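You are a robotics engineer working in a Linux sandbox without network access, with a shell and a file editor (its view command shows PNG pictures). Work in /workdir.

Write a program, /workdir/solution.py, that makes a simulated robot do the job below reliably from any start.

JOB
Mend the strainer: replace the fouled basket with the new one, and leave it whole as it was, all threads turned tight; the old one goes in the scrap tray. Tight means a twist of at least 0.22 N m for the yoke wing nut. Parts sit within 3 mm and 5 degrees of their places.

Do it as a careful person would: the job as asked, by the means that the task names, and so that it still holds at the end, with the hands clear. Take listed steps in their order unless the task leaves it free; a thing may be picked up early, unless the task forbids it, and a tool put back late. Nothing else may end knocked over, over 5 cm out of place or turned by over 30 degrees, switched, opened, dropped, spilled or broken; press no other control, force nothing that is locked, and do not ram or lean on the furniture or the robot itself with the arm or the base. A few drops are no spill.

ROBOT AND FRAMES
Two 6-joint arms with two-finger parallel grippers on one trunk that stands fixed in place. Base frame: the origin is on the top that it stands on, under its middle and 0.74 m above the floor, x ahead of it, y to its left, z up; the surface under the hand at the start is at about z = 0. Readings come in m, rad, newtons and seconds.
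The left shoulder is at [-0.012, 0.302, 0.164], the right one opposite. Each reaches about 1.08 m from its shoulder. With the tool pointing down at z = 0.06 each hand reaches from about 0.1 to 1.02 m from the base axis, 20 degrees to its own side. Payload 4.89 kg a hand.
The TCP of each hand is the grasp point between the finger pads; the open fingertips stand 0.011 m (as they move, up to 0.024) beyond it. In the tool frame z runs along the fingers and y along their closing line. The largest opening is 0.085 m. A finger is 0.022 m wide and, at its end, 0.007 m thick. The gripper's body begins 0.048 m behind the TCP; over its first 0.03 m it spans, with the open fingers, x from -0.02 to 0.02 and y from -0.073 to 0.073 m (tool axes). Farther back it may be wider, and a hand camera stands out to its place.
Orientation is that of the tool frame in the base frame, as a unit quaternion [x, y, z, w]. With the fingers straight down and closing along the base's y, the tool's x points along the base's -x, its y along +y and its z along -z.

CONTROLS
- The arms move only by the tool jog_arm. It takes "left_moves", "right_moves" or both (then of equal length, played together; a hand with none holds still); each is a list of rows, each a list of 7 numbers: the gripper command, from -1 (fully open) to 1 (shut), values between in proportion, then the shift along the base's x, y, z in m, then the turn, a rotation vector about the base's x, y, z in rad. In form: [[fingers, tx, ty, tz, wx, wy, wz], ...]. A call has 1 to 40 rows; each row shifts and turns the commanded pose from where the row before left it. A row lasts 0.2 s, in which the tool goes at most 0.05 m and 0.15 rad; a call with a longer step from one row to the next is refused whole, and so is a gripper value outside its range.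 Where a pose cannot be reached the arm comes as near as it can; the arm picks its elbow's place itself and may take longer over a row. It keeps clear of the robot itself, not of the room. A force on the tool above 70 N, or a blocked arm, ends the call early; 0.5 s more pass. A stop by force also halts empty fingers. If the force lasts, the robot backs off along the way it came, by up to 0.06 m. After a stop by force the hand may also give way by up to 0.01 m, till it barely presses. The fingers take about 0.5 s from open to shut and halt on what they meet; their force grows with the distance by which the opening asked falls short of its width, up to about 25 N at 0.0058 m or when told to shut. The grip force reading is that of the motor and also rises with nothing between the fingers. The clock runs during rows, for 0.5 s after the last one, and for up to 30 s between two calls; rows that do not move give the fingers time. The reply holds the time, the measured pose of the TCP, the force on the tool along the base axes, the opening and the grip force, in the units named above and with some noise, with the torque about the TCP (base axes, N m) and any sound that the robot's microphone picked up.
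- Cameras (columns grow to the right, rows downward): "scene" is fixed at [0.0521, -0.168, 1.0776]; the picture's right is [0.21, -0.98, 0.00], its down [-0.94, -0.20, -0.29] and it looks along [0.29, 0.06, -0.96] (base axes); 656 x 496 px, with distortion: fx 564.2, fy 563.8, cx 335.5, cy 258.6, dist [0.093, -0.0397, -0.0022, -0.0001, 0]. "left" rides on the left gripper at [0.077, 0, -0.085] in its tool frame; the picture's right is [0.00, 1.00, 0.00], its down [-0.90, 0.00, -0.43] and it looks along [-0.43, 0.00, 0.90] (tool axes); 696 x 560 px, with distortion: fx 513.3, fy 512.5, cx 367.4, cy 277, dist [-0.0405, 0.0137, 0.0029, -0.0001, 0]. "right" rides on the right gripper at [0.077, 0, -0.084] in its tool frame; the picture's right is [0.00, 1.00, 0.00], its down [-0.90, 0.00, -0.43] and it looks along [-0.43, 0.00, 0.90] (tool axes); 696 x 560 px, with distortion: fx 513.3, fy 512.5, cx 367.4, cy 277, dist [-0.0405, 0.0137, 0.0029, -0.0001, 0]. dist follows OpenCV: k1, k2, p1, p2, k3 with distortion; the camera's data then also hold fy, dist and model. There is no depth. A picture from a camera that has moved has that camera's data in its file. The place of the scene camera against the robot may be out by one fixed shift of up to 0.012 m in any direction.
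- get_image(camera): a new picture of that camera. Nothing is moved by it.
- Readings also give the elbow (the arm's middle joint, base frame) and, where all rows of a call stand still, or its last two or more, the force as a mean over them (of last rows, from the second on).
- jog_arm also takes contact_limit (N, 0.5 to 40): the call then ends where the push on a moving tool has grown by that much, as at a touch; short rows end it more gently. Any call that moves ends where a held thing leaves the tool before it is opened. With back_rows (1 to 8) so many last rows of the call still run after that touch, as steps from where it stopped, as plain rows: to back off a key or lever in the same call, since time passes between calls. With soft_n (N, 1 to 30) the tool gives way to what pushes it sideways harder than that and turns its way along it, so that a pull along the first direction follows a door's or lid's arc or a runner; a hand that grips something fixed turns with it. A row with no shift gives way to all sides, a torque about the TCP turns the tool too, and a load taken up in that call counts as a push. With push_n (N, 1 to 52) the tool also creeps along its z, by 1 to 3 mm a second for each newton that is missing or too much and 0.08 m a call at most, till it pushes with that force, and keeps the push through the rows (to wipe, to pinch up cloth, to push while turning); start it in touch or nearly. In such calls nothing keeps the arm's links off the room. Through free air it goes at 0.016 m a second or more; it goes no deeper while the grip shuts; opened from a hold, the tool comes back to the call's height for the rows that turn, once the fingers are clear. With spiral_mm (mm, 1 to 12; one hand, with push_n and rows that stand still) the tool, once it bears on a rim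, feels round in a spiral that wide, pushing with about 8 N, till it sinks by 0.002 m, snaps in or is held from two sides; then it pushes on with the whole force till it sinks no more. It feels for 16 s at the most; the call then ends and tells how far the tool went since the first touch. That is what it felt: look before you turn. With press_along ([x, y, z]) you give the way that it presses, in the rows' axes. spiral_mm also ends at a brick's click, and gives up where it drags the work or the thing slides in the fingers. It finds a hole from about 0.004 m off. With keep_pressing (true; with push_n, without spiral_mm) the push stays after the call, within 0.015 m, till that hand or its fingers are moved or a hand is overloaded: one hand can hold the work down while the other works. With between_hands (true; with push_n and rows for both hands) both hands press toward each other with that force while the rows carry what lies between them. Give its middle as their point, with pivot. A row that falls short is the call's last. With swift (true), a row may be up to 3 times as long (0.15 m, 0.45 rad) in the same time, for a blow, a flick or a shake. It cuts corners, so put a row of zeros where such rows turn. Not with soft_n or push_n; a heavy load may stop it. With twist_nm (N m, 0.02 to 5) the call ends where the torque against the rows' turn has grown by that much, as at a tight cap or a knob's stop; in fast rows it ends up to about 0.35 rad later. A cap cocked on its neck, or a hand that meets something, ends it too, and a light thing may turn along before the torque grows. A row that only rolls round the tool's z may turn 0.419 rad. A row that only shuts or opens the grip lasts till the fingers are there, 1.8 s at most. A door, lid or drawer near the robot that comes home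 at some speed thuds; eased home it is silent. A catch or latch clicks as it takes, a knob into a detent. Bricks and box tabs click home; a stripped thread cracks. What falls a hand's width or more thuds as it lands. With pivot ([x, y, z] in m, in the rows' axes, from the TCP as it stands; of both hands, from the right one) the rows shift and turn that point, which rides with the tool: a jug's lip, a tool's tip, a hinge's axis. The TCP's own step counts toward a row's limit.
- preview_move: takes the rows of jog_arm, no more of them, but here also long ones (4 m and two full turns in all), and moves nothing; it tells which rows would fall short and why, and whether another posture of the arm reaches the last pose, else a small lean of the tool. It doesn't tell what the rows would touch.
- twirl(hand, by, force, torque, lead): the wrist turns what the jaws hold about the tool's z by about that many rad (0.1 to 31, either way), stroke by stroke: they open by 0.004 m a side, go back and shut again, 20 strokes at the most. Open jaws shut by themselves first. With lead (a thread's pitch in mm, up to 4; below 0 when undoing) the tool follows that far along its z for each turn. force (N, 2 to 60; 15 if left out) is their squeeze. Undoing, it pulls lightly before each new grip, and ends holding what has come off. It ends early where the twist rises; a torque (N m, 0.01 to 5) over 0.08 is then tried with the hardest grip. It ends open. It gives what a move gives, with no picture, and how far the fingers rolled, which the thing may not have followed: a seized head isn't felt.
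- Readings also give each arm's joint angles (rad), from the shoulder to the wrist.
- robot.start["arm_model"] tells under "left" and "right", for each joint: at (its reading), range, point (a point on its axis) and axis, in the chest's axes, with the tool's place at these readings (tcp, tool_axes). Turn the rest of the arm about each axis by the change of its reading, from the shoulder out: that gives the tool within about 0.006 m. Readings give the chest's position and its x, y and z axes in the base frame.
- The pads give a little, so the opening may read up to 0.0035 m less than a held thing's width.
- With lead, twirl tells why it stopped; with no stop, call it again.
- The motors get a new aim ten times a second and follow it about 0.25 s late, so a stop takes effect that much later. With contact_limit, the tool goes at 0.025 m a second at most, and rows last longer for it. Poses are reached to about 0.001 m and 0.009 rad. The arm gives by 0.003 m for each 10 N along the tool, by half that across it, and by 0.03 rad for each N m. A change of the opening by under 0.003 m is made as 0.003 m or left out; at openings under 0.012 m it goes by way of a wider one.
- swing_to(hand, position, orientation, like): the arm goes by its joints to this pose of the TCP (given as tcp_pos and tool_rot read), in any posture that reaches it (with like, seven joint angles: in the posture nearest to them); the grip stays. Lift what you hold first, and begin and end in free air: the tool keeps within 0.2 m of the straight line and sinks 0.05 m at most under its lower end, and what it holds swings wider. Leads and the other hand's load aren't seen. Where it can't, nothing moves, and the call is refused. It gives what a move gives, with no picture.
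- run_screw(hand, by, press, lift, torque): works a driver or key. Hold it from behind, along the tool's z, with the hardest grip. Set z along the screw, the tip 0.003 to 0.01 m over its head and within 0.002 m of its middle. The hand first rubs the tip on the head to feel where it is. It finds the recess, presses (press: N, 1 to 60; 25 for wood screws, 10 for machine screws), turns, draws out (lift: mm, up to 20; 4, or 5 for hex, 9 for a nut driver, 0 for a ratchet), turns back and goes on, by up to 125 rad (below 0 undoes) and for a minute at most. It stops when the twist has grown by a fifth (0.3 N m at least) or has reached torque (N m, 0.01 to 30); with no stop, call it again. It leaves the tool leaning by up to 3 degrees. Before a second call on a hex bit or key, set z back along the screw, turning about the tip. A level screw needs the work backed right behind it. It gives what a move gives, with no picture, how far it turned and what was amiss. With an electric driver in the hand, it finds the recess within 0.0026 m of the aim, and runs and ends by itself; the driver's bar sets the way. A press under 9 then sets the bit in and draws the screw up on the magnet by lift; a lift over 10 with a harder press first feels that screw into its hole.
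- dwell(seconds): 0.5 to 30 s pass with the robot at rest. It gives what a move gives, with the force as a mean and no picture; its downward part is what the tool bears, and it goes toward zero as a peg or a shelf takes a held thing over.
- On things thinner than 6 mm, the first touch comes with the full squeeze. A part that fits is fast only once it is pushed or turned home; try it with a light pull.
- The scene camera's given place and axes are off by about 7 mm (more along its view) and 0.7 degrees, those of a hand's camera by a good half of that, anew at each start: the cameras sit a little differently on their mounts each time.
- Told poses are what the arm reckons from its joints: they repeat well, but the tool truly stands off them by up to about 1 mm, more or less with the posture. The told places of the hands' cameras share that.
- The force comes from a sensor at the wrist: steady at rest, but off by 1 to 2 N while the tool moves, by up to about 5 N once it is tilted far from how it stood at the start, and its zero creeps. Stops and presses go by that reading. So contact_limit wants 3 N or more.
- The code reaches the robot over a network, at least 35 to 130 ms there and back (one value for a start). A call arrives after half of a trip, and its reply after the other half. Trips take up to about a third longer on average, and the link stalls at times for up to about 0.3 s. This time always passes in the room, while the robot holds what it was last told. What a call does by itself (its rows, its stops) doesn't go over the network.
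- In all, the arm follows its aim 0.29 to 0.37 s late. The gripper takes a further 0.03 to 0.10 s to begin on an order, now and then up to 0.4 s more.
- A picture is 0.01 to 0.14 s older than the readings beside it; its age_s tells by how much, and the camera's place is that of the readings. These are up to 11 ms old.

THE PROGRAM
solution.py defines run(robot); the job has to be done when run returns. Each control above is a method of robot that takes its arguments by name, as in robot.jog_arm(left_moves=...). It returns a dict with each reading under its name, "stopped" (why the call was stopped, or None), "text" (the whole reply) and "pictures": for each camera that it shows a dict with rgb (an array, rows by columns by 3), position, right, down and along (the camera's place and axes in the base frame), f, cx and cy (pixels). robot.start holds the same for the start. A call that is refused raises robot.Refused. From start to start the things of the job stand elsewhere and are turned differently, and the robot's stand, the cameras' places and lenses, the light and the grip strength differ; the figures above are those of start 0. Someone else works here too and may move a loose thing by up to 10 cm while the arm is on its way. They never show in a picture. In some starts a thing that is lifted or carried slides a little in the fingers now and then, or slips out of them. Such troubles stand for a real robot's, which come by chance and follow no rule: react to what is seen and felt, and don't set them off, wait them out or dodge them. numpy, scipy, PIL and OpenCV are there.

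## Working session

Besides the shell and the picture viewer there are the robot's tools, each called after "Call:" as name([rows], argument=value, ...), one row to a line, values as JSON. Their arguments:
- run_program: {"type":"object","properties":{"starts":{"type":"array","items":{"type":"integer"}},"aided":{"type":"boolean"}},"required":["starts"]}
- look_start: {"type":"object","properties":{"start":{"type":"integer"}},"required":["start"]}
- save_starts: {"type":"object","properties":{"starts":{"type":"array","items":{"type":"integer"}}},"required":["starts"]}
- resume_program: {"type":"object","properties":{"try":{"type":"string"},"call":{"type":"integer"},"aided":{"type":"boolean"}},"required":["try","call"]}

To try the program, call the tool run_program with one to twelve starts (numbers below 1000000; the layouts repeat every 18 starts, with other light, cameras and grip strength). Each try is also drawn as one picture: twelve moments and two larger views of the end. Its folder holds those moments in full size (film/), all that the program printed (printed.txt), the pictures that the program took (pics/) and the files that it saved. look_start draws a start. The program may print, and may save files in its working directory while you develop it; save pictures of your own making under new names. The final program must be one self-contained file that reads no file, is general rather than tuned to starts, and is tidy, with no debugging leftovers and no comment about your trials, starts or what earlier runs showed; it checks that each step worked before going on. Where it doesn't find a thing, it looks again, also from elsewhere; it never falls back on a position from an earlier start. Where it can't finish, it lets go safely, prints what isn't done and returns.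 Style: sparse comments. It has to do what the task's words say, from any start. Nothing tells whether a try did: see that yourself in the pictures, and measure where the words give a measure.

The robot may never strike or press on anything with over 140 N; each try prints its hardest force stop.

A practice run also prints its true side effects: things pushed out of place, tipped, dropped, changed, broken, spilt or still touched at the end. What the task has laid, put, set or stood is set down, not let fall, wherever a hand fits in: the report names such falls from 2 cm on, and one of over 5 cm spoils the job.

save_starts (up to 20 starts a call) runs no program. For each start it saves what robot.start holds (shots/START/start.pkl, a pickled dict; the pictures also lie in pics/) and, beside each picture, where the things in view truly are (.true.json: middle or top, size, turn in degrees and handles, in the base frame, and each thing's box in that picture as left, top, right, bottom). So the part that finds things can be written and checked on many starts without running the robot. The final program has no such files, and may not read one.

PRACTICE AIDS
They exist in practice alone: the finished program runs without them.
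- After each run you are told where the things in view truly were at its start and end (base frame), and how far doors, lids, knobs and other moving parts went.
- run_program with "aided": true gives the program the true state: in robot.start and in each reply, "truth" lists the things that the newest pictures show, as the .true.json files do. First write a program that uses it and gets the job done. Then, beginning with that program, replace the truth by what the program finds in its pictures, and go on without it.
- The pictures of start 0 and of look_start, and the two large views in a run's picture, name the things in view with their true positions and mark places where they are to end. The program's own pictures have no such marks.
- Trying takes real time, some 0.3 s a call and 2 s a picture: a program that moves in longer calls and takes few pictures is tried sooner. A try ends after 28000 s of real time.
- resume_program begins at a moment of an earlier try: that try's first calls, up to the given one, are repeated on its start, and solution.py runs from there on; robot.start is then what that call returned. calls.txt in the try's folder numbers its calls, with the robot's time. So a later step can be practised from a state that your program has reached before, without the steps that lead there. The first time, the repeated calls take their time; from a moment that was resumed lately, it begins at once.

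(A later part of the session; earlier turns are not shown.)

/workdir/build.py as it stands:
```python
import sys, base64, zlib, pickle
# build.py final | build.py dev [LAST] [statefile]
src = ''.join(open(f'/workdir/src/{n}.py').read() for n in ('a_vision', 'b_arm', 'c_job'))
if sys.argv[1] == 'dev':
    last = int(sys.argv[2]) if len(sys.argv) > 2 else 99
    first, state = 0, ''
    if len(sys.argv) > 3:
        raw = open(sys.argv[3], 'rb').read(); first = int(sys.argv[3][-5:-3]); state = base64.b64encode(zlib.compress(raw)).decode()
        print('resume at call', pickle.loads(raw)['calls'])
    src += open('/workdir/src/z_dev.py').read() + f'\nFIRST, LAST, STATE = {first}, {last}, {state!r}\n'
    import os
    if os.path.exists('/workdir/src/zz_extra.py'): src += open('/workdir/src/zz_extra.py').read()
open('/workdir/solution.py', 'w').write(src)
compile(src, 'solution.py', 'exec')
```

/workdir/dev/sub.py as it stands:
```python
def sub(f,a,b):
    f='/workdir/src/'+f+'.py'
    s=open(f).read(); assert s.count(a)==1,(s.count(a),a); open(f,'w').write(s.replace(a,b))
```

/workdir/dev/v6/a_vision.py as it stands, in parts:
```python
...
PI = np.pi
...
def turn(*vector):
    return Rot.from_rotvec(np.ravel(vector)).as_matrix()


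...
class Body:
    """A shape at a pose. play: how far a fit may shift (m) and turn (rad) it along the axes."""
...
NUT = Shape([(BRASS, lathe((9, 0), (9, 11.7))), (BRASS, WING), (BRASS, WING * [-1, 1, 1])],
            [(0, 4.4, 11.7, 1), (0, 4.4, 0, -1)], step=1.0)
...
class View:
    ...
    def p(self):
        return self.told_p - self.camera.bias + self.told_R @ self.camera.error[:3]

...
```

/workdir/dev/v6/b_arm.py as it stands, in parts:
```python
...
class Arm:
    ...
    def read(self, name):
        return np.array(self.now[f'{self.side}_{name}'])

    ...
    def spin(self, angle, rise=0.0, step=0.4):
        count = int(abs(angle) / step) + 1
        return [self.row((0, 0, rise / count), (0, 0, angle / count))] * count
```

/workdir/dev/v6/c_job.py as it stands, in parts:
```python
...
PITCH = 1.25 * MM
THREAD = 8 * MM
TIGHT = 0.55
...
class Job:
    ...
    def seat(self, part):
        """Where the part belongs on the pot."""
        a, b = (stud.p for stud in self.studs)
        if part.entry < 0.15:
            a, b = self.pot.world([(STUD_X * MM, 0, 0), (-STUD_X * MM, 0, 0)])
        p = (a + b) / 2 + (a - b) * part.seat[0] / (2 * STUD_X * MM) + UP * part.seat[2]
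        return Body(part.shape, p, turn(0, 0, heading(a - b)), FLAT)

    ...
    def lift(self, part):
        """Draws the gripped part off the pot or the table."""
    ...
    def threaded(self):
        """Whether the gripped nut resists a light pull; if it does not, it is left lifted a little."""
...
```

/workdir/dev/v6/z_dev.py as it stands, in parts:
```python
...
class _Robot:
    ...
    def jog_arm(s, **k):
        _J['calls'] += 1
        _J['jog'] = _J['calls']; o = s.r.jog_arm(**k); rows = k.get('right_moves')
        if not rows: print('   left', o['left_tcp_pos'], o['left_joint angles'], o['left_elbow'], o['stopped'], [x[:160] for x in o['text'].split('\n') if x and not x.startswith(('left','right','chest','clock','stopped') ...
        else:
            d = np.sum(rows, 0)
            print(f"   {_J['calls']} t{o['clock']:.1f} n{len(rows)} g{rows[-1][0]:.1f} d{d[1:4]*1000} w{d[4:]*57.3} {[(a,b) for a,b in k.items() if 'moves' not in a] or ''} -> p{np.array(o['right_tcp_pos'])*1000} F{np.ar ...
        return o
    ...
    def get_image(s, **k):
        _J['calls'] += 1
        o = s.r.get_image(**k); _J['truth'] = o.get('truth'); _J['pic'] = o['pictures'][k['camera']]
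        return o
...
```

View /workdir/runs/039_start183/film.png

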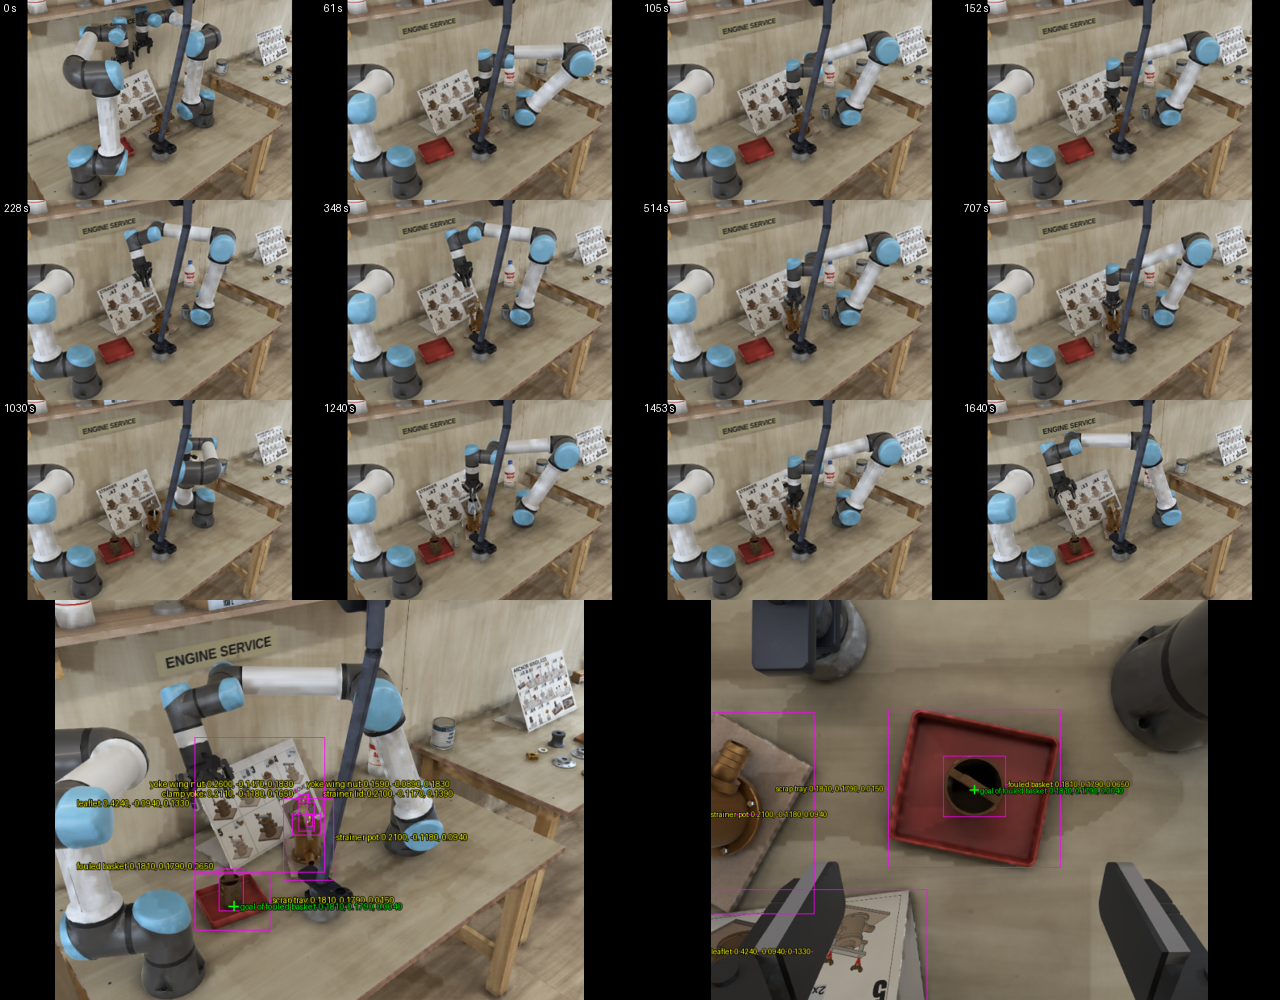

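```bash
cd /workdir/runs/039_start183; ls; ls pics | head -100; cat printed.txt; sed -n 1,200p calls.txt | cut -c1-260
```

```text
calls.txt
film
film.png
pics
printed.txt
solution.py
000_left.json
000_left.png
000_right.json
000_right.png
000_scene.json
000_scene.png
005_right.json
005_right.png
008_right.json
008_right.png
011_right.json
011_right.png
013_right.json
013_right.png
016_right.json
016_right.png
018_right.json
018_right.png
021_right.json
021_right.png
023_right.json
023_right.png
029_right.json
029_right.png
032_right.json
032_right.png
077_right.json
077_right.png
080_right.json
080_right.png
083_right.json
083_right.png
085_right.json
085_right.png
087_right.json
087_right.png
091_right.json
091_right.png
094_right.json
094_right.png
102_right.json
102_right.png
105_right.json
105_right.png
108_right.json
108_right.png
110_right.json
110_right.png
112_right.json
112_right.png
116_right.json
116_right.png
119_right.json
119_right.png
127_right.json
127_right.png
129_right.json
129_right.png
132_right.json
132_right.png
134_right.json
134_right.png
136_right.json
136_right.png
140_right.json
140_right.png
143_right.json
143_right.png
150_right.json
150_right.png
153_right.json
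153_right.png
156_right.json
156_right.png
158_right.json
158_right.png
160_right.json
160_right.png
164_right.json
164_right.png
167_right.json
167_right.png
174_right.json
174_right.png
176_right.json
176_right.png
179_right.json
179_right.png
181_right.json
181_right.png
183_right.json
183_right.png
186_right.json
186_right.png
190_right.json
190_right.png
197_right.json
197_right.png
199_right.json
199_right.png
remove: the wing nut has left the fingers
remove: the wing nut does not turn
remove: the wing nut does not turn
remove: the wing nut does not turn
remove: the wing nut does not turn
remove: the wing nut does not turn
install: the new basket is not in its place yet
install: stopped in row 32 (right hand): the held thing left the tool; the commanded pose is now the measured one
install: the new basket is not in its place yet
install: the new basket is not in its place yet
1 8.0 s jog_arm
2 9.6 s jog_arm
3 11.9 s jog_arm
4 12.0 s get_image
5 34.5 s jog_arm
6 34.6 s get_image
7 41.4 s jog_arm
8 41.5 s get_image
9 42.7 s jog_arm
10 42.8 s get_image
11 47.2 s jog_arm
12 47.3 s get_image
13 50.9 s jog_arm
14 51.0 s get_image
15 54.6 s jog_arm
16 54.7 s get_image
17 58.3 s jog_arm
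18 58.4 s get_image
19 60.8 s preview_move
20 69.5 s jog_arm
21 70.5 s jog_arm
22 70.6 s get_image
23 71.9 s jog_arm
24 74.5 s jog_arm
25 74.6 s get_image
26 75.9 s jog_arm
27 77.2 s jog_arm
28 79.6 s jog_arm
29 83.4 s jog_arm
30 85.8 s jog_arm
31 89.9 s jog_arm
32 93.1 s jog_arm
33 98.2 s jog_arm
34 100.8 s jog_arm
35 104.9 s jog_arm
36 107.2 s jog_arm
37 111.2 s jog_arm
38 113.5 s jog_arm
39 117.6 s jog_arm
40 119.9 s jog_arm
41 123.9 s jog_arm
42 126.2 s jog_arm
43 130.2 s jog_arm
44 132.5 s jog_arm
45 136.6 s jog_arm
46 138.9 s jog_arm
47 142.9 s jog_arm
48 145.3 s jog_arm
49 149.4 s jog_arm
50 151.7 s jog_arm
51 155.6 s jog_arm
52 158.0 s jog_arm
53 159.1 s jog_arm
54 160.7 s jog_arm
55 161.9 s jog_arm
56 164.6 s jog_arm
57 167.9 s jog_arm
58 168.1 s get_image
59 169.5 s jog_arm
60 169.6 s get_image
61 188.7 s jog_arm
62 188.8 s get_image
63 193.2 s jog_arm
64 193.3 s get_image
65 197.7 s jog_arm
66 197.8 s get_image
67 205.7 s preview_move
68 207.6 s jog_arm
69 207.8 s get_image
70 209.0 s jog_arm
71 211.5 s jog_arm
72 211.7 s get_image
73 212.9 s jog_arm
74 214.2 s jog_arm
75 215.6 s jog_arm
76 216.7 s jog_arm
77 219.7 s jog_arm
78 222.6 s jog_arm
79 222.7 s get_image
80 228.1 s jog_arm
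81 228.2 s get_image
82 248.9 s jog_arm
83 249.0 s get_image
84 253.4 s jog_arm
85 253.5 s get_image
86 257.9 s jog_arm
87 258.0 s get_image
88 267.4 s preview_move
89 268.9 s jog_arm
90 269.0 s get_image
91 270.3 s jog_arm
92 272.8 s jog_arm
93 272.9 s get_image
94 274.2 s jog_arm
95 275.6 s jog_arm
96 276.9 s jog_arm
97 278.5 s jog_arm
98 281.4 s jog_arm
99 284.2 s jog_arm
100 284.3 s get_image
101 289.4 s jog_arm
102 289.6 s get_image
103 309.5 s jog_arm
104 309.6 s get_image
105 314.0 s jog_arm
106 314.1 s get_image
107 318.5 s jog_arm
108 318.6 s get_image
109 326.5 s preview_move
110 327.9 s jog_arm
111 328.0 s get_image
112 329.2 s jog_arm
113 331.7 s jog_arm
114 331.9 s get_image
115 333.1 s jog_arm
116 334.4 s jog_arm
117 335.8 s jog_arm
118 337.4 s jog_arm
119 340.3 s jog_arm
120 342.7 s jog_arm
121 342.8 s get_image
122 347.9 s jog_arm
123 348.0 s get_image
124 366.8 s jog_arm
125 367.0 s get_image
126 371.4 s jog_arm
127 371.5 s get_image
128 375.8 s jog_arm
129 375.9 s get_image
130 385.7 s preview_move
131 387.1 s jog_arm
132 387.3 s get_image
133 388.5 s jog_arm
134 391.1 s jog_arm
135 391.2 s get_image
136 392.4 s jog_arm
137 393.8 s jog_arm
138 395.2 s jog_arm
139 396.7 s jog_arm
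140 399.5 s jog_arm
141 401.8 s jog_arm
142 401.9 s get_image
143 407.1 s jog_arm
144 407.2 s get_image
145 429.0 s jog_arm
146 429.1 s get_image
147 433.5 s jog_arm
148 433.6 s get_image
149 438.0 s jog_arm
150 438.1 s get_image
151 448.3 s preview_move
152 450.0 s jog_arm
153 450.2 s get_image
154 451.4 s jog_arm
155 454.0 s jog_arm
156 454.1 s get_image
157 455.4 s jog_arm
158 456.7 s jog_arm
159 458.1 s jog_arm
160 460.2 s jog_arm
161 463.0 s jog_arm
162 465.6 s jog_arm
163 465.7 s get_image
164 466.9 s jog_arm
165 467.1 s get_image
166 487.2 s jog_arm
167 487.3 s get_image
168 491.7 s jog_arm
169 491.8 s get_image
170 496.1 s jog_arm
171 496.3 s get_image
172 504.7 s preview_move
173 507.1 s jog_arm
174 507.2 s get_image
175 508.4 s jog_arm
176 511.0 s jog_arm
177 511.1 s get_image
178 512.4 s jog_arm
179 513.7 s jog_arm
180 516.0 s jog_arm
181 517.2 s jog_arm
182 518.7 s jog_arm
183 519.4 s preview_move
184 519.5 s preview_move
185 519.6 s preview_move
186 519.7 s preview_move
187 519.9 s preview_move
188 520.0 s preview_move
189 520.1 s preview_move
190 520.3 s preview_move
191 520.4 s preview_move
192 520.5 s preview_move
193 520.6 s preview_move
194 525.6 s jog_arm
195 525.7 s get_image
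196 527.5 s jog_arm
197 527.6 s get_image
198 529.4 s jog_arm
199 531.2 s jog_arm
200 532.4 s jog_arm
```

```bash
cd /workdir/runs/039_start183; python3 - <<'EOF'
import cv2, numpy as np, glob, json
names = sorted(glob.glob('pics/*_right.png'))
sel = [n for n in names if 29 <= int(n[5:8]) <= 200]
print(sel)
tiles=[]
for n in sel:
    im = cv2.imread(n); im = cv2.resize(im,(290,233)); cv2.putText(im,n[5:8],(5,20),0,0.7,(0,255,255),2); tiles.append(im)
while len(tiles)%7: tiles.append(np.zeros_like(tiles[0]))
cv2.imwrite('/workdir/pics/a.png', np.vstack([np.hstack(tiles[i:i+7]) for i in range(0,len(tiles),7)]))
EOF
```

```text
['pics/029_right.png', 'pics/032_right.png', 'pics/077_right.png', 'pics/080_right.png', 'pics/083_right.png', 'pics/085_right.png', 'pics/087_right.png', 'pics/091_right.png', 'pics/094_right.png', 'pics/102_right.png', 'pics/105_right.png', 'pics/108_right.png', 'pics/110_right.png', 'pics/112_right.png', 'pics/116_right.png', 'pics/119_right.png', 'pics/127_right.png', 'pics/129_right.png', 'pics/132_right.png', 'pics/134_right.png', 'pics/136_right.png', 'pics/140_right.png', 'pics/143_right.png', 'pics/150_right.png', 'pics/153_right.png', 'pics/156_right.png', 'pics/158_right.png', 'pics/160_right.png', 'pics/164_right.png', 'pics/167_right.png', 'pics/174_right.png', 'pics/176_right.png', 'pics/179_right.png', 'pics/181_right.png', 'pics/183_right.png', 'pics/186_right.png', 'pics/190_right.png', 'pics/197_right.png', 'pics/199_right.png']
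```

View /workdir/pics/a.png

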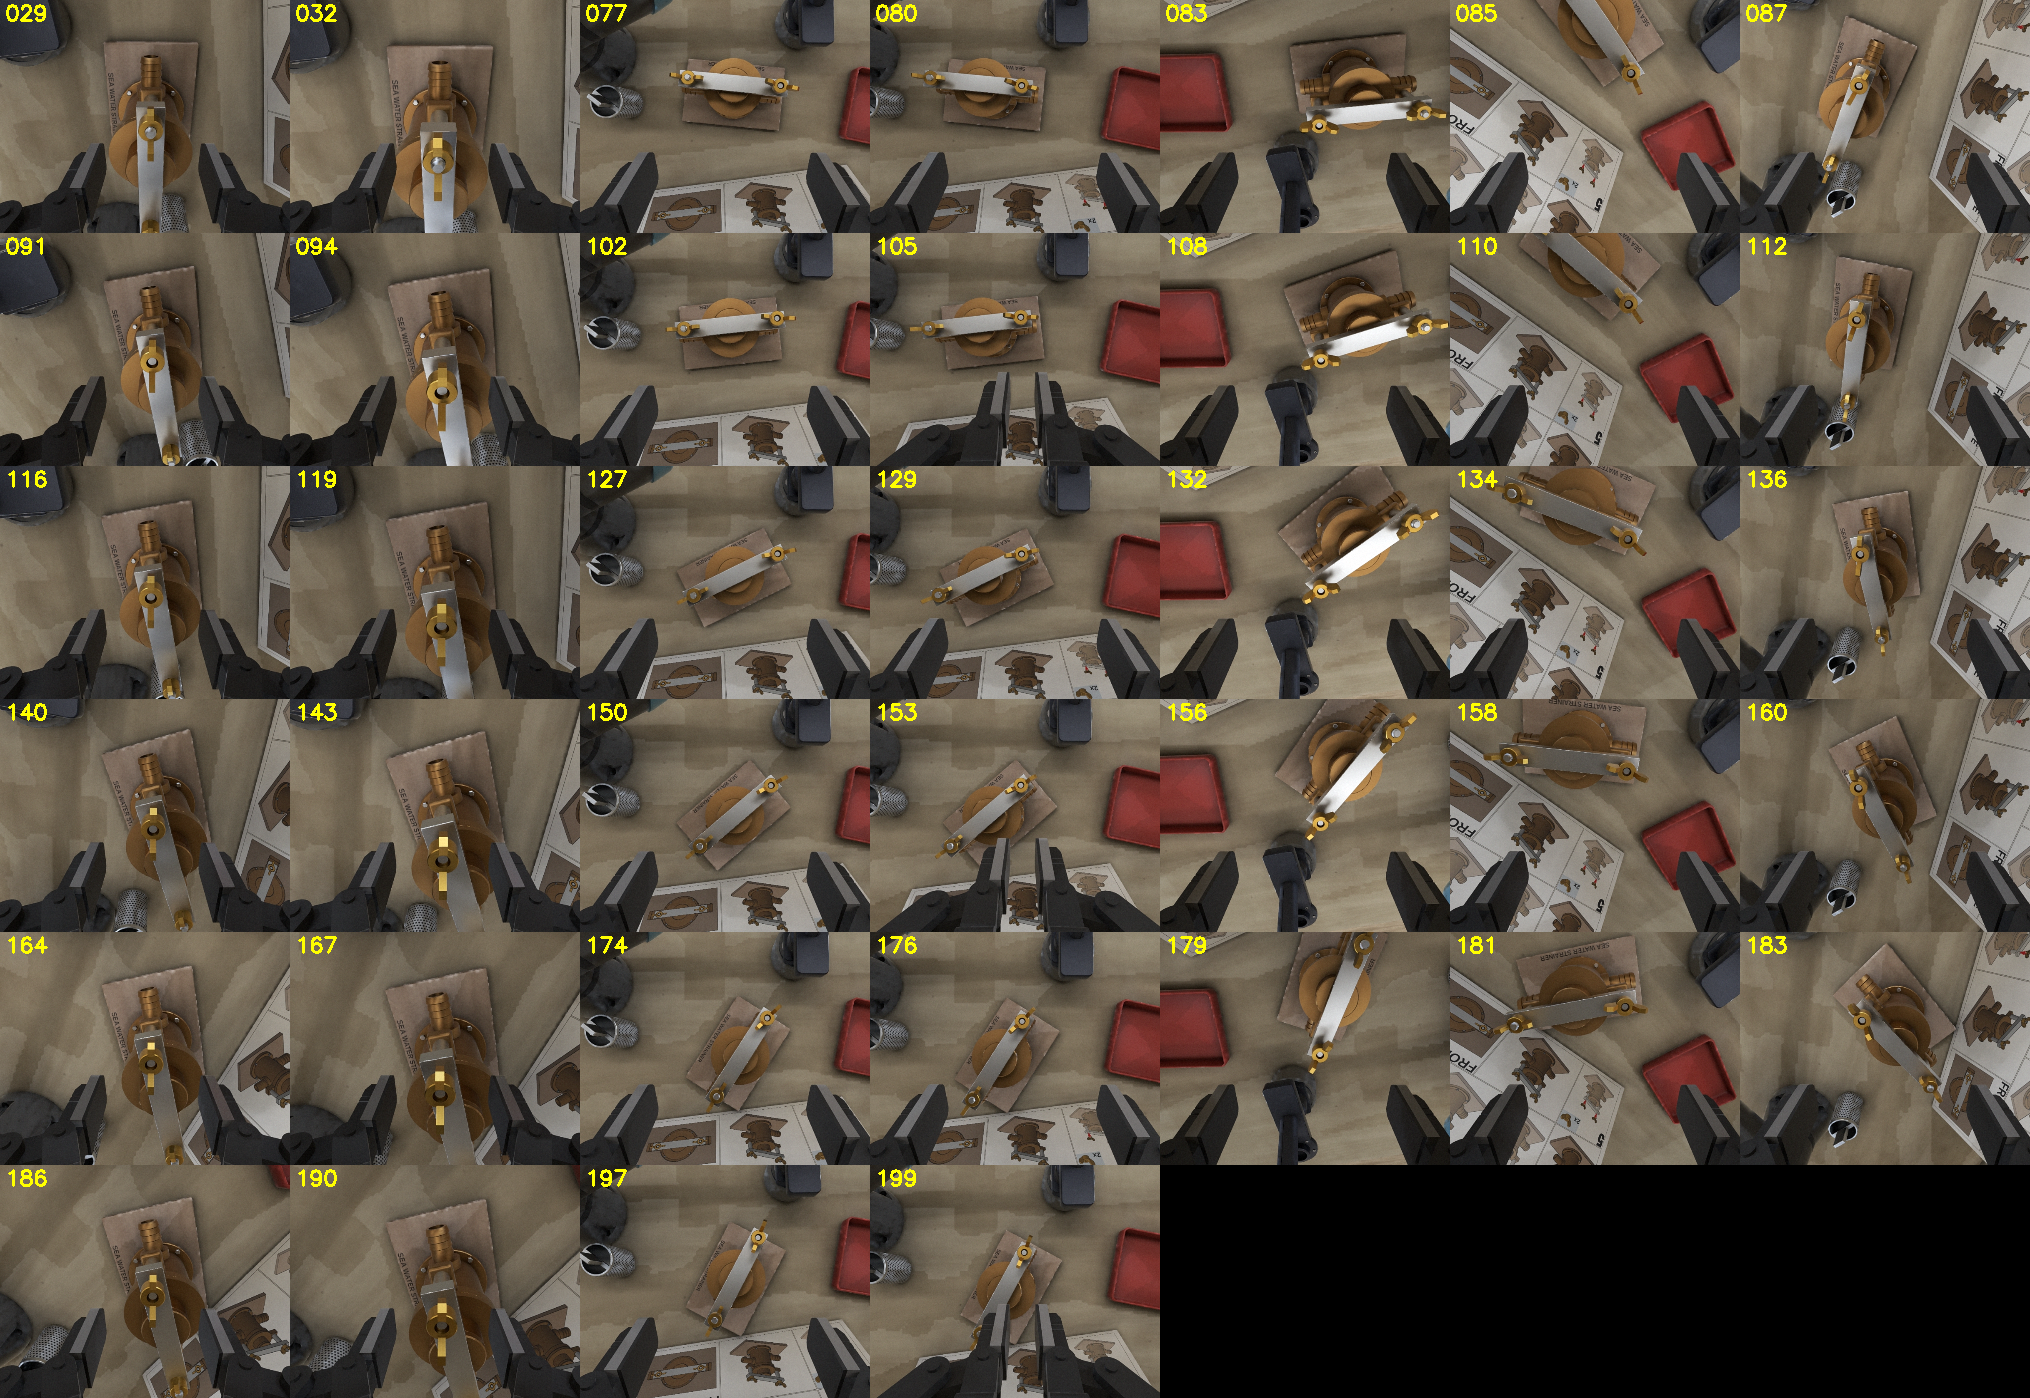

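```bash
cd /workdir; cat > solution.py <<'EOF'
import numpy as np
from scipy.spatial.transform import Rotation as Rot
def run(robot):
    def show(tag, r):
        print(tag, 'stop', r.get('stopped'), 'p', np.round(r['right_tcp_pos'], 4), 'w', r['right_width'], 'F', r['right_contact_force'], 'M', r['right_moment'], 'j', r['right_joint angles'][6], '|', [l for l in r['text'].split('\n') if 'ound' in l])
    def truth():
        r = robot.get_image(camera='right')
        for t in r['truth']:
            if 'nut' in str(t.get('name')) or 'pot' in str(t.get('name')): print('   ', {k: v for k, v in t.items() if k != 'box'})
    def jog(tag, rows, **k):
        r = robot.jog_arm(right_moves=rows, **k); show(tag, r); return r
    show('start', robot.start); truth()
    z0 = robot.start['right_tcp_pos'][2]
    def pull():
        r = jog('pull', [[1, 0, 0, 0.0025, 0, 0, 0]] * 2, contact_limit=5)
        if not r['stopped']:
            r = jog('pull more', [[1, 0, 0, 0.004, 0, 0, 0]] * 4, contact_limit=9); truth(); return not r['stopped']
        jog('back', [[1, 0, 0, z0 - r['right_tcp_pos'][2], 0, 0, 0]])
        return False
    if pull(): return
    jog('undo gently', [[1, 0, 0, 0, 0, 0, 0.05]] * 6, twist_nm=0.25); truth()
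    if pull(): return
    jog('tighten', [[1, 0, 0, -0.00004, 0, 0, -0.2]] * 3, twist_nm=0.15); truth()
    jog('undo', [[1, 0, 0, 0.00004, 0, 0, 0.2]] * 10, twist_nm=0.25); truth()
    pull()
EOF
```

```text
(no output)
```

Call:
resume_program(try="039_start183", call=74, aided=true)

```text
start 183: the program ran to its end; ended at 221 s after 8 calls; force stops 0; side effects: sea nut0 is still touched; picture: runs/040_start183/film.png
truly, at the start (base frame, m): strainer pot middle [0.148, -0.138, 0.094], turned -95.0 degrees; new basket middle [0.167, -0.358, 0.061], turned -127.0 degrees; strainer lid middle [0.148, -0.138, 0.139], turned -95.0 degrees; clamp yoke middle [0.148, -0.138, 0.165], turned -95.0 degrees; yoke wing nut middle [0.154, -0.081, 0.183], turned -95.0 degrees; leaflet middle [0.418, -0.096, 0.133], turned -82.0 degrees
truly, at the end (base frame, m): strainer pot middle [0.149, -0.138, 0.094], turned -96.0 degrees; new basket middle [0.167, -0.358, 0.061], turned -127.0 degrees; strainer lid middle [0.149, -0.138, 0.139], turned -96.0 degrees; clamp yoke middle [0.149, -0.138, 0.165], turned -96.0 degrees; yoke wing nut middle [0.155, -0.081, 0.211], turned 92.0 degrees; yoke wing nut middle [0.143, -0.196, 0.183], turned -96.0 degrees; scrap tray top [0.181, 0.179, 0.004], turned -102.0 degrees; leaflet middle [0.418, -0.096, 0.133], turned -82.0 degrees; scrap tray middle [0.181, 0.179, 0.015], turned -102.0 degrees
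start stop None p [ 0.1543 -0.0812  0.2051] w 0.0179 F [-1.1, 0.5, 0.8] M [0.0, -0.02, 0.02] j 2.745 | []
    {'name': 'strainer pot', 'centre': [0.149, -0.138, 0.094], 'size': [0.2, 0.13, 0.188], 'yaw': -96.0, 'tilt': 0, 'foot_top_z': [0.0, 0.188]}
    {'name': 'yoke wing nut', 'centre': [0.155, -0.08, 0.19], 'size': [0.042, 0.018, 0.023], 'yaw': 74.0, 'tilt': 0, 'foot_top_z': [0.179, 0.202]}
pull stop stopped in row 2 (right hand): the force on the tool changed by as much as was asked; the commanded pose now lies on the row's line, as far along as the tool got p [ 0.1544 -0.0813  0.2051] w 0.0179 F [0.2, 0.4, -0.3] M [-0.06, 0.03, -0.01] j 2.747 | []
back stop None p [ 0.1543 -0.0813  0.2051] w 0.0179 F [0.1, 0.4, -0.3] M [-0.06, 0.0, -0.01] j 2.747 | []
undo gently stop None p [ 0.1548 -0.0816  0.2051] w 0.0179 F [-0.1, 0.3, 0.0] M [-0.06, -0.02, -0.02] j 2.442 | []
    {'name': 'strainer pot', 'centre': [0.149, -0.138, 0.094], 'size': [0.2, 0.13, 0.188], 'yaw': -96.0, 'tilt': 0, 'foot_top_z': [0.0, 0.188]}
    {'name': 'yoke wing nut', 'centre': [0.155, -0.081, 0.19], 'size': [0.042, 0.018, 0.023], 'yaw': 92.0, 'tilt': 0, 'foot_top_z': [0.179, 0.202]}
pull stop None p [ 0.1545 -0.0816  0.2094] w 0.0179 F [0.0, 0.7, -1.3] M [-0.09, -0.01, -0.03] j 2.443 | []
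pull more stop None p [ 0.1546 -0.0816  0.2256] w 0.0179 F [-0.4, 0.4, -1.4] M [-0.06, -0.07, -0.05] j 2.443 | []
    {'name': 'strainer pot', 'centre': [0.149, -0.138, 0.094], 'size': [0.2, 0.13, 0.188], 'yaw': -96.0, 'tilt': 0, 'foot_top_z': [0.0, 0.188]}
    {'name': 'yoke wing nut', 'centre': [0.155, -0.081, 0.211], 'size': [0.042, 0.018, 0.023], 'yaw': 92.0, 'tilt': 0, 'foot_top_z': [0.199, 0.222]}
    {'name': 'yoke wing nut', 'centre': [0.143, -0.196, 0.183], 'size': [0.042, 0.018, 0.023], 'yaw': -96.0, 'tilt': 0, 'foot_top_z': [0.171, 0.194]}
```

```bash
cd /workdir; cat > dev/probe_head.py <<'EOF'
import numpy as np
def tools(robot):
    def show(tag, r):
        print(tag, 'stop', (r.get('stopped') or '')[:70], 'p', np.round(r['right_tcp_pos'], 4), 'w', r['right_width'], 'F', r['right_contact_force'], 'M', r['right_moment'], 'j', r['right_joint angles'][6])
    def truth():
        r = robot.get_image(camera='right')
        print('   ', [(t['name'][-3:], t['centre'], t['yaw'], t['tilt']) for t in r['truth'] if 'nut' in t['name'] or 'pot' in t['name']])
    def jog(tag, rows, **k):
        r = robot.jog_arm(right_moves=rows, **k); show(tag, r); return r
    show('start', robot.start)
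    z0 = robot.start['right_tcp_pos'][2]
    def pull():
        r = jog('pull', [[1, 0, 0, 0.0025, 0, 0, 0]] * 2, contact_limit=5)
        if not r['stopped']:
            r = jog('pull more', [[1, 0, 0, 0.004, 0, 0, 0]] * 4, contact_limit=9); truth(); return not r['stopped']
        jog('back', [[1, 0, 0, z0 - r['right_tcp_pos'][2], 0, 0, 0]])
        return False
    return jog, truth, pull
EOF
cat dev/probe_head.py > solution.py; cat >> solution.py <<'EOF'
def run(robot):
    jog, truth, pull = tools(robot)
    r = jog('fast', [[1, 0, 0, 0.000078, 0, 0, 0.3927]] * 8, twist_nm=0.25); truth()
    if pull(): return
    jog('relax', [[1, 0, 0, 0, 0, 0, -0.1]] * 3, twist_nm=0.6); truth()
    jog('undo gently', [[1, 0, 0, 0, 0, 0, 0.05]] * 12, twist_nm=0.25); truth()
    if pull(): return
EOF
```

```text
(no output)
```

Call:
resume_program(try="039_start183", call=74, aided=true)

```text
start 183: the program ran to its end; ended at 225 s after 11 calls; force stops 0; side effects: sea nut0 is still touched; picture: runs/041_start183/film.png
truly, at the start (base frame, m): strainer pot middle [0.148, -0.138, 0.094], turned -95.0 degrees; new basket middle [0.167, -0.358, 0.061], turned -127.0 degrees; strainer lid middle [0.148, -0.138, 0.139], turned -95.0 degrees; clamp yoke middle [0.148, -0.138, 0.165], turned -95.0 degrees; yoke wing nut middle [0.154, -0.081, 0.183], turned -95.0 degrees; leaflet middle [0.418, -0.096, 0.133], turned -82.0 degrees
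truly, at the end (base frame, m): strainer pot middle [0.149, -0.138, 0.094], turned -96.0 degrees; new basket middle [0.167, -0.358, 0.061], turned -127.0 degrees; strainer lid middle [0.149, -0.138, 0.139], turned -96.0 degrees; clamp yoke middle [0.149, -0.138, 0.165], turned -96.0 degrees; yoke wing nut middle [0.154, -0.08, 0.211], turned 94.0 degrees; scrap tray top [0.181, 0.179, 0.004], turned -102.0 degrees; leaflet middle [0.418, -0.096, 0.133], turned -82.0 degrees; scrap tray middle [0.181, 0.179, 0.015], turned -102.0 degrees
start stop  p [ 0.1543 -0.0812  0.2051] w 0.0179 F [-1.1, 0.5, 0.8] M [0.0, -0.02, 0.02] j 2.745
fast stop stopped in row 3 (right hand): the torque grew by the amount asked; th p [ 0.1545 -0.0808  0.205 ] w 0.0179 F [-0.4, 2.5, 0.1] M [-0.05, -0.08, -0.42] j 2.208
    [('pot', [0.149, -0.138, 0.094], -96.0, 0), ('nut', [0.155, -0.08, 0.19], 75.0, 0)]
pull stop stopped in row 2 (right hand): the force on the tool changed by as muc p [ 0.1545 -0.0808  0.2051] w 0.0176 F [-0.5, -0.2, -0.2] M [0.01, -0.08, -0.03] j 2.194
back stop  p [ 0.1545 -0.0808  0.205 ] w 0.0176 F [-0.8, -0.1, -0.1] M [0.01, -0.13, -0.02] j 2.194
relax stop  p [ 0.1546 -0.0807  0.205 ] w 0.0176 F [0.0, 0.5, 0.1] M [-0.06, -0.03, -0.02] j 2.492
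    [('pot', [0.149, -0.138, 0.094], -96.0, 0), ('nut', [0.155, -0.08, 0.19], 59.0, 0)]
undo gently stop  p [ 0.1545 -0.0807  0.205 ] w 0.0176 F [-0.2, -0.2, -0.1] M [0.04, -0.03, -0.03] j 1.894
    [('pot', [0.149, -0.138, 0.094], -96.0, 0), ('nut', [0.154, -0.08, 0.19], 94.0, 0)]
pull stop  p [ 0.1544 -0.0809  0.2095] w 0.0176 F [-0.1, 0.1, -1.4] M [-0.03, -0.04, -0.02] j 1.89
pull more stop  p [ 0.1545 -0.0807  0.2256] w 0.0176 F [-0.1, 0.3, -0.9] M [-0.05, -0.02, -0.05] j 1.89
    [('pot', [0.149, -0.138, 0.094], -96.0, 0), ('nut', [0.154, -0.08, 0.211], 94.0, 0)]
```

```bash
cd /workdir/dev; cat > /tmp/e.py <<'EOF'
from sub import sub
sub('c_job', """    def unscrew(self, nut):
""", """    def ease_off(self):
        \"\"\"Whether a nut that binds at the thread's end comes free with a little turn back and a slow one on.\"\"\"
        arm = self.arm
        if not self.threaded():
            return True
        arm.send(arm.spin(-0.3, step=0.1))
        arm.send(arm.spin(0.6, step=0.05), twist_nm=GENTLE)
        return not self.threaded()

    def unscrew(self, nut):
""")
sub('c_job', """            if arm.send(arm.spin(PI, PITCH / 2), twist_nm=1.2):
                raise Trouble""", """            loose = nut.body.p[2] > nut.seat[2] + THREAD / 2
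            if arm.send(arm.spin(PI, PITCH / 2), twist_nm=GENTLE if loose else 1.2):
                if loose and self.ease_off():
                    return self.lift(nut)
                raise Trouble""")
sub('c_job', "TIGHT = 0.55\n", "GENTLE, TIGHT = 0.25, 0.55\n")
EOF
PYTHONPATH=. python3 /tmp/e.py; cd ..; python3 build.py final; python3 dev/lint.py; md5sum solution.py; mkdir -p dev/v7; cp src/*.py solution.py dev/v7/
cat >> solution.py <<'EOF'


def run(robot):
    job = Job(robot); arm, nut = job.arm, job.nuts[0]
    arm.grip = 1.0
    nut.body = Body(NUT, [0.155, -0.08, 0.179], turn(0, 0, 1.29))
    job.seize_nut = lambda *a: None
    send = arm.send
    def loud(rows, **k):
        s = send(rows, **k); print(len(rows), k, (s or '')[:60], arm.p, arm.read('moment')); return s
    arm.send = loud
    job.unscrew(nut)
    print('held', job.held is nut, arm.width)
    robot.get_image(camera='right')
EOF
```

```text
1533 lines
b956ce50efe09514f7297e1d38a77b0b  solution.py
```

Call:
resume_program(try="039_start183", call=74, aided=false)

```text
start 183: the program ran to its end; ended at 225 s after 8 calls; force stops 0; side effects: sea nut0 is still touched; picture: runs/042_start183/film.png
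truly, at the start (base frame, m): strainer pot middle [0.148, -0.138, 0.094], turned -95.0 degrees; new basket middle [0.167, -0.358, 0.061], turned -127.0 degrees; strainer lid middle [0.148, -0.138, 0.139], turned -95.0 degrees; clamp yoke middle [0.148, -0.138, 0.165], turned -95.0 degrees; yoke wing nut middle [0.154, -0.081, 0.183], turned -95.0 degrees; leaflet middle [0.418, -0.096, 0.133], turned -82.0 degrees
truly, at the end (base frame, m): strainer pot middle [0.149, -0.138, 0.094], turned -96.0 degrees; new basket middle [0.167, -0.358, 0.061], turned -127.0 degrees; strainer lid middle [0.149, -0.138, 0.139], turned -96.0 degrees; clamp yoke middle [0.149, -0.138, 0.165], turned -96.0 degrees; yoke wing nut middle [0.154, -0.081, 0.211], turned 94.0 degrees; scrap tray top [0.181, 0.179, 0.004], turned -102.0 degrees; leaflet middle [0.418, -0.096, 0.133], turned -82.0 degrees; scrap tray middle [0.181, 0.179, 0.015], turned -102.0 degrees
8 {'twist_nm': 0.25} stopped in row 3 (right hand): the torque grew by the amount [ 0.1545 -0.0808  0.205 ] [-0.05 -0.08 -0.42]
2 {'contact_limit': 5} stopped in row 2 (right hand): the force on the tool changed [ 0.1546 -0.0808  0.205 ] [-0.04  0.   -0.03]
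1 {}  [ 0.1545 -0.0808  0.205 ] [-0.03 -0.06 -0.04]
3 {}  [ 0.1546 -0.0807  0.205 ] [-0.02 -0.03 -0.03]
12 {'twist_nm': 0.25}  [ 0.1545 -0.0807  0.205 ] [-0.08 -0.06 -0.02]
2 {'contact_limit': 5}  [ 0.1542 -0.0809  0.2097] [-0.05 -0.06 -0.03]
5 {'contact_limit': 9}  [ 0.154  -0.0812  0.2263] [-0.04 -0.07 -0.03]
held True 0.0176
```

```bash
cd /workdir; cp dev/v7/solution.py solution.py; md5sum solution.py; tail -3 solution.py
```

```text
b956ce50efe09514f7297e1d38a77b0b  solution.py

def run(robot):
    Job(robot).run()
```

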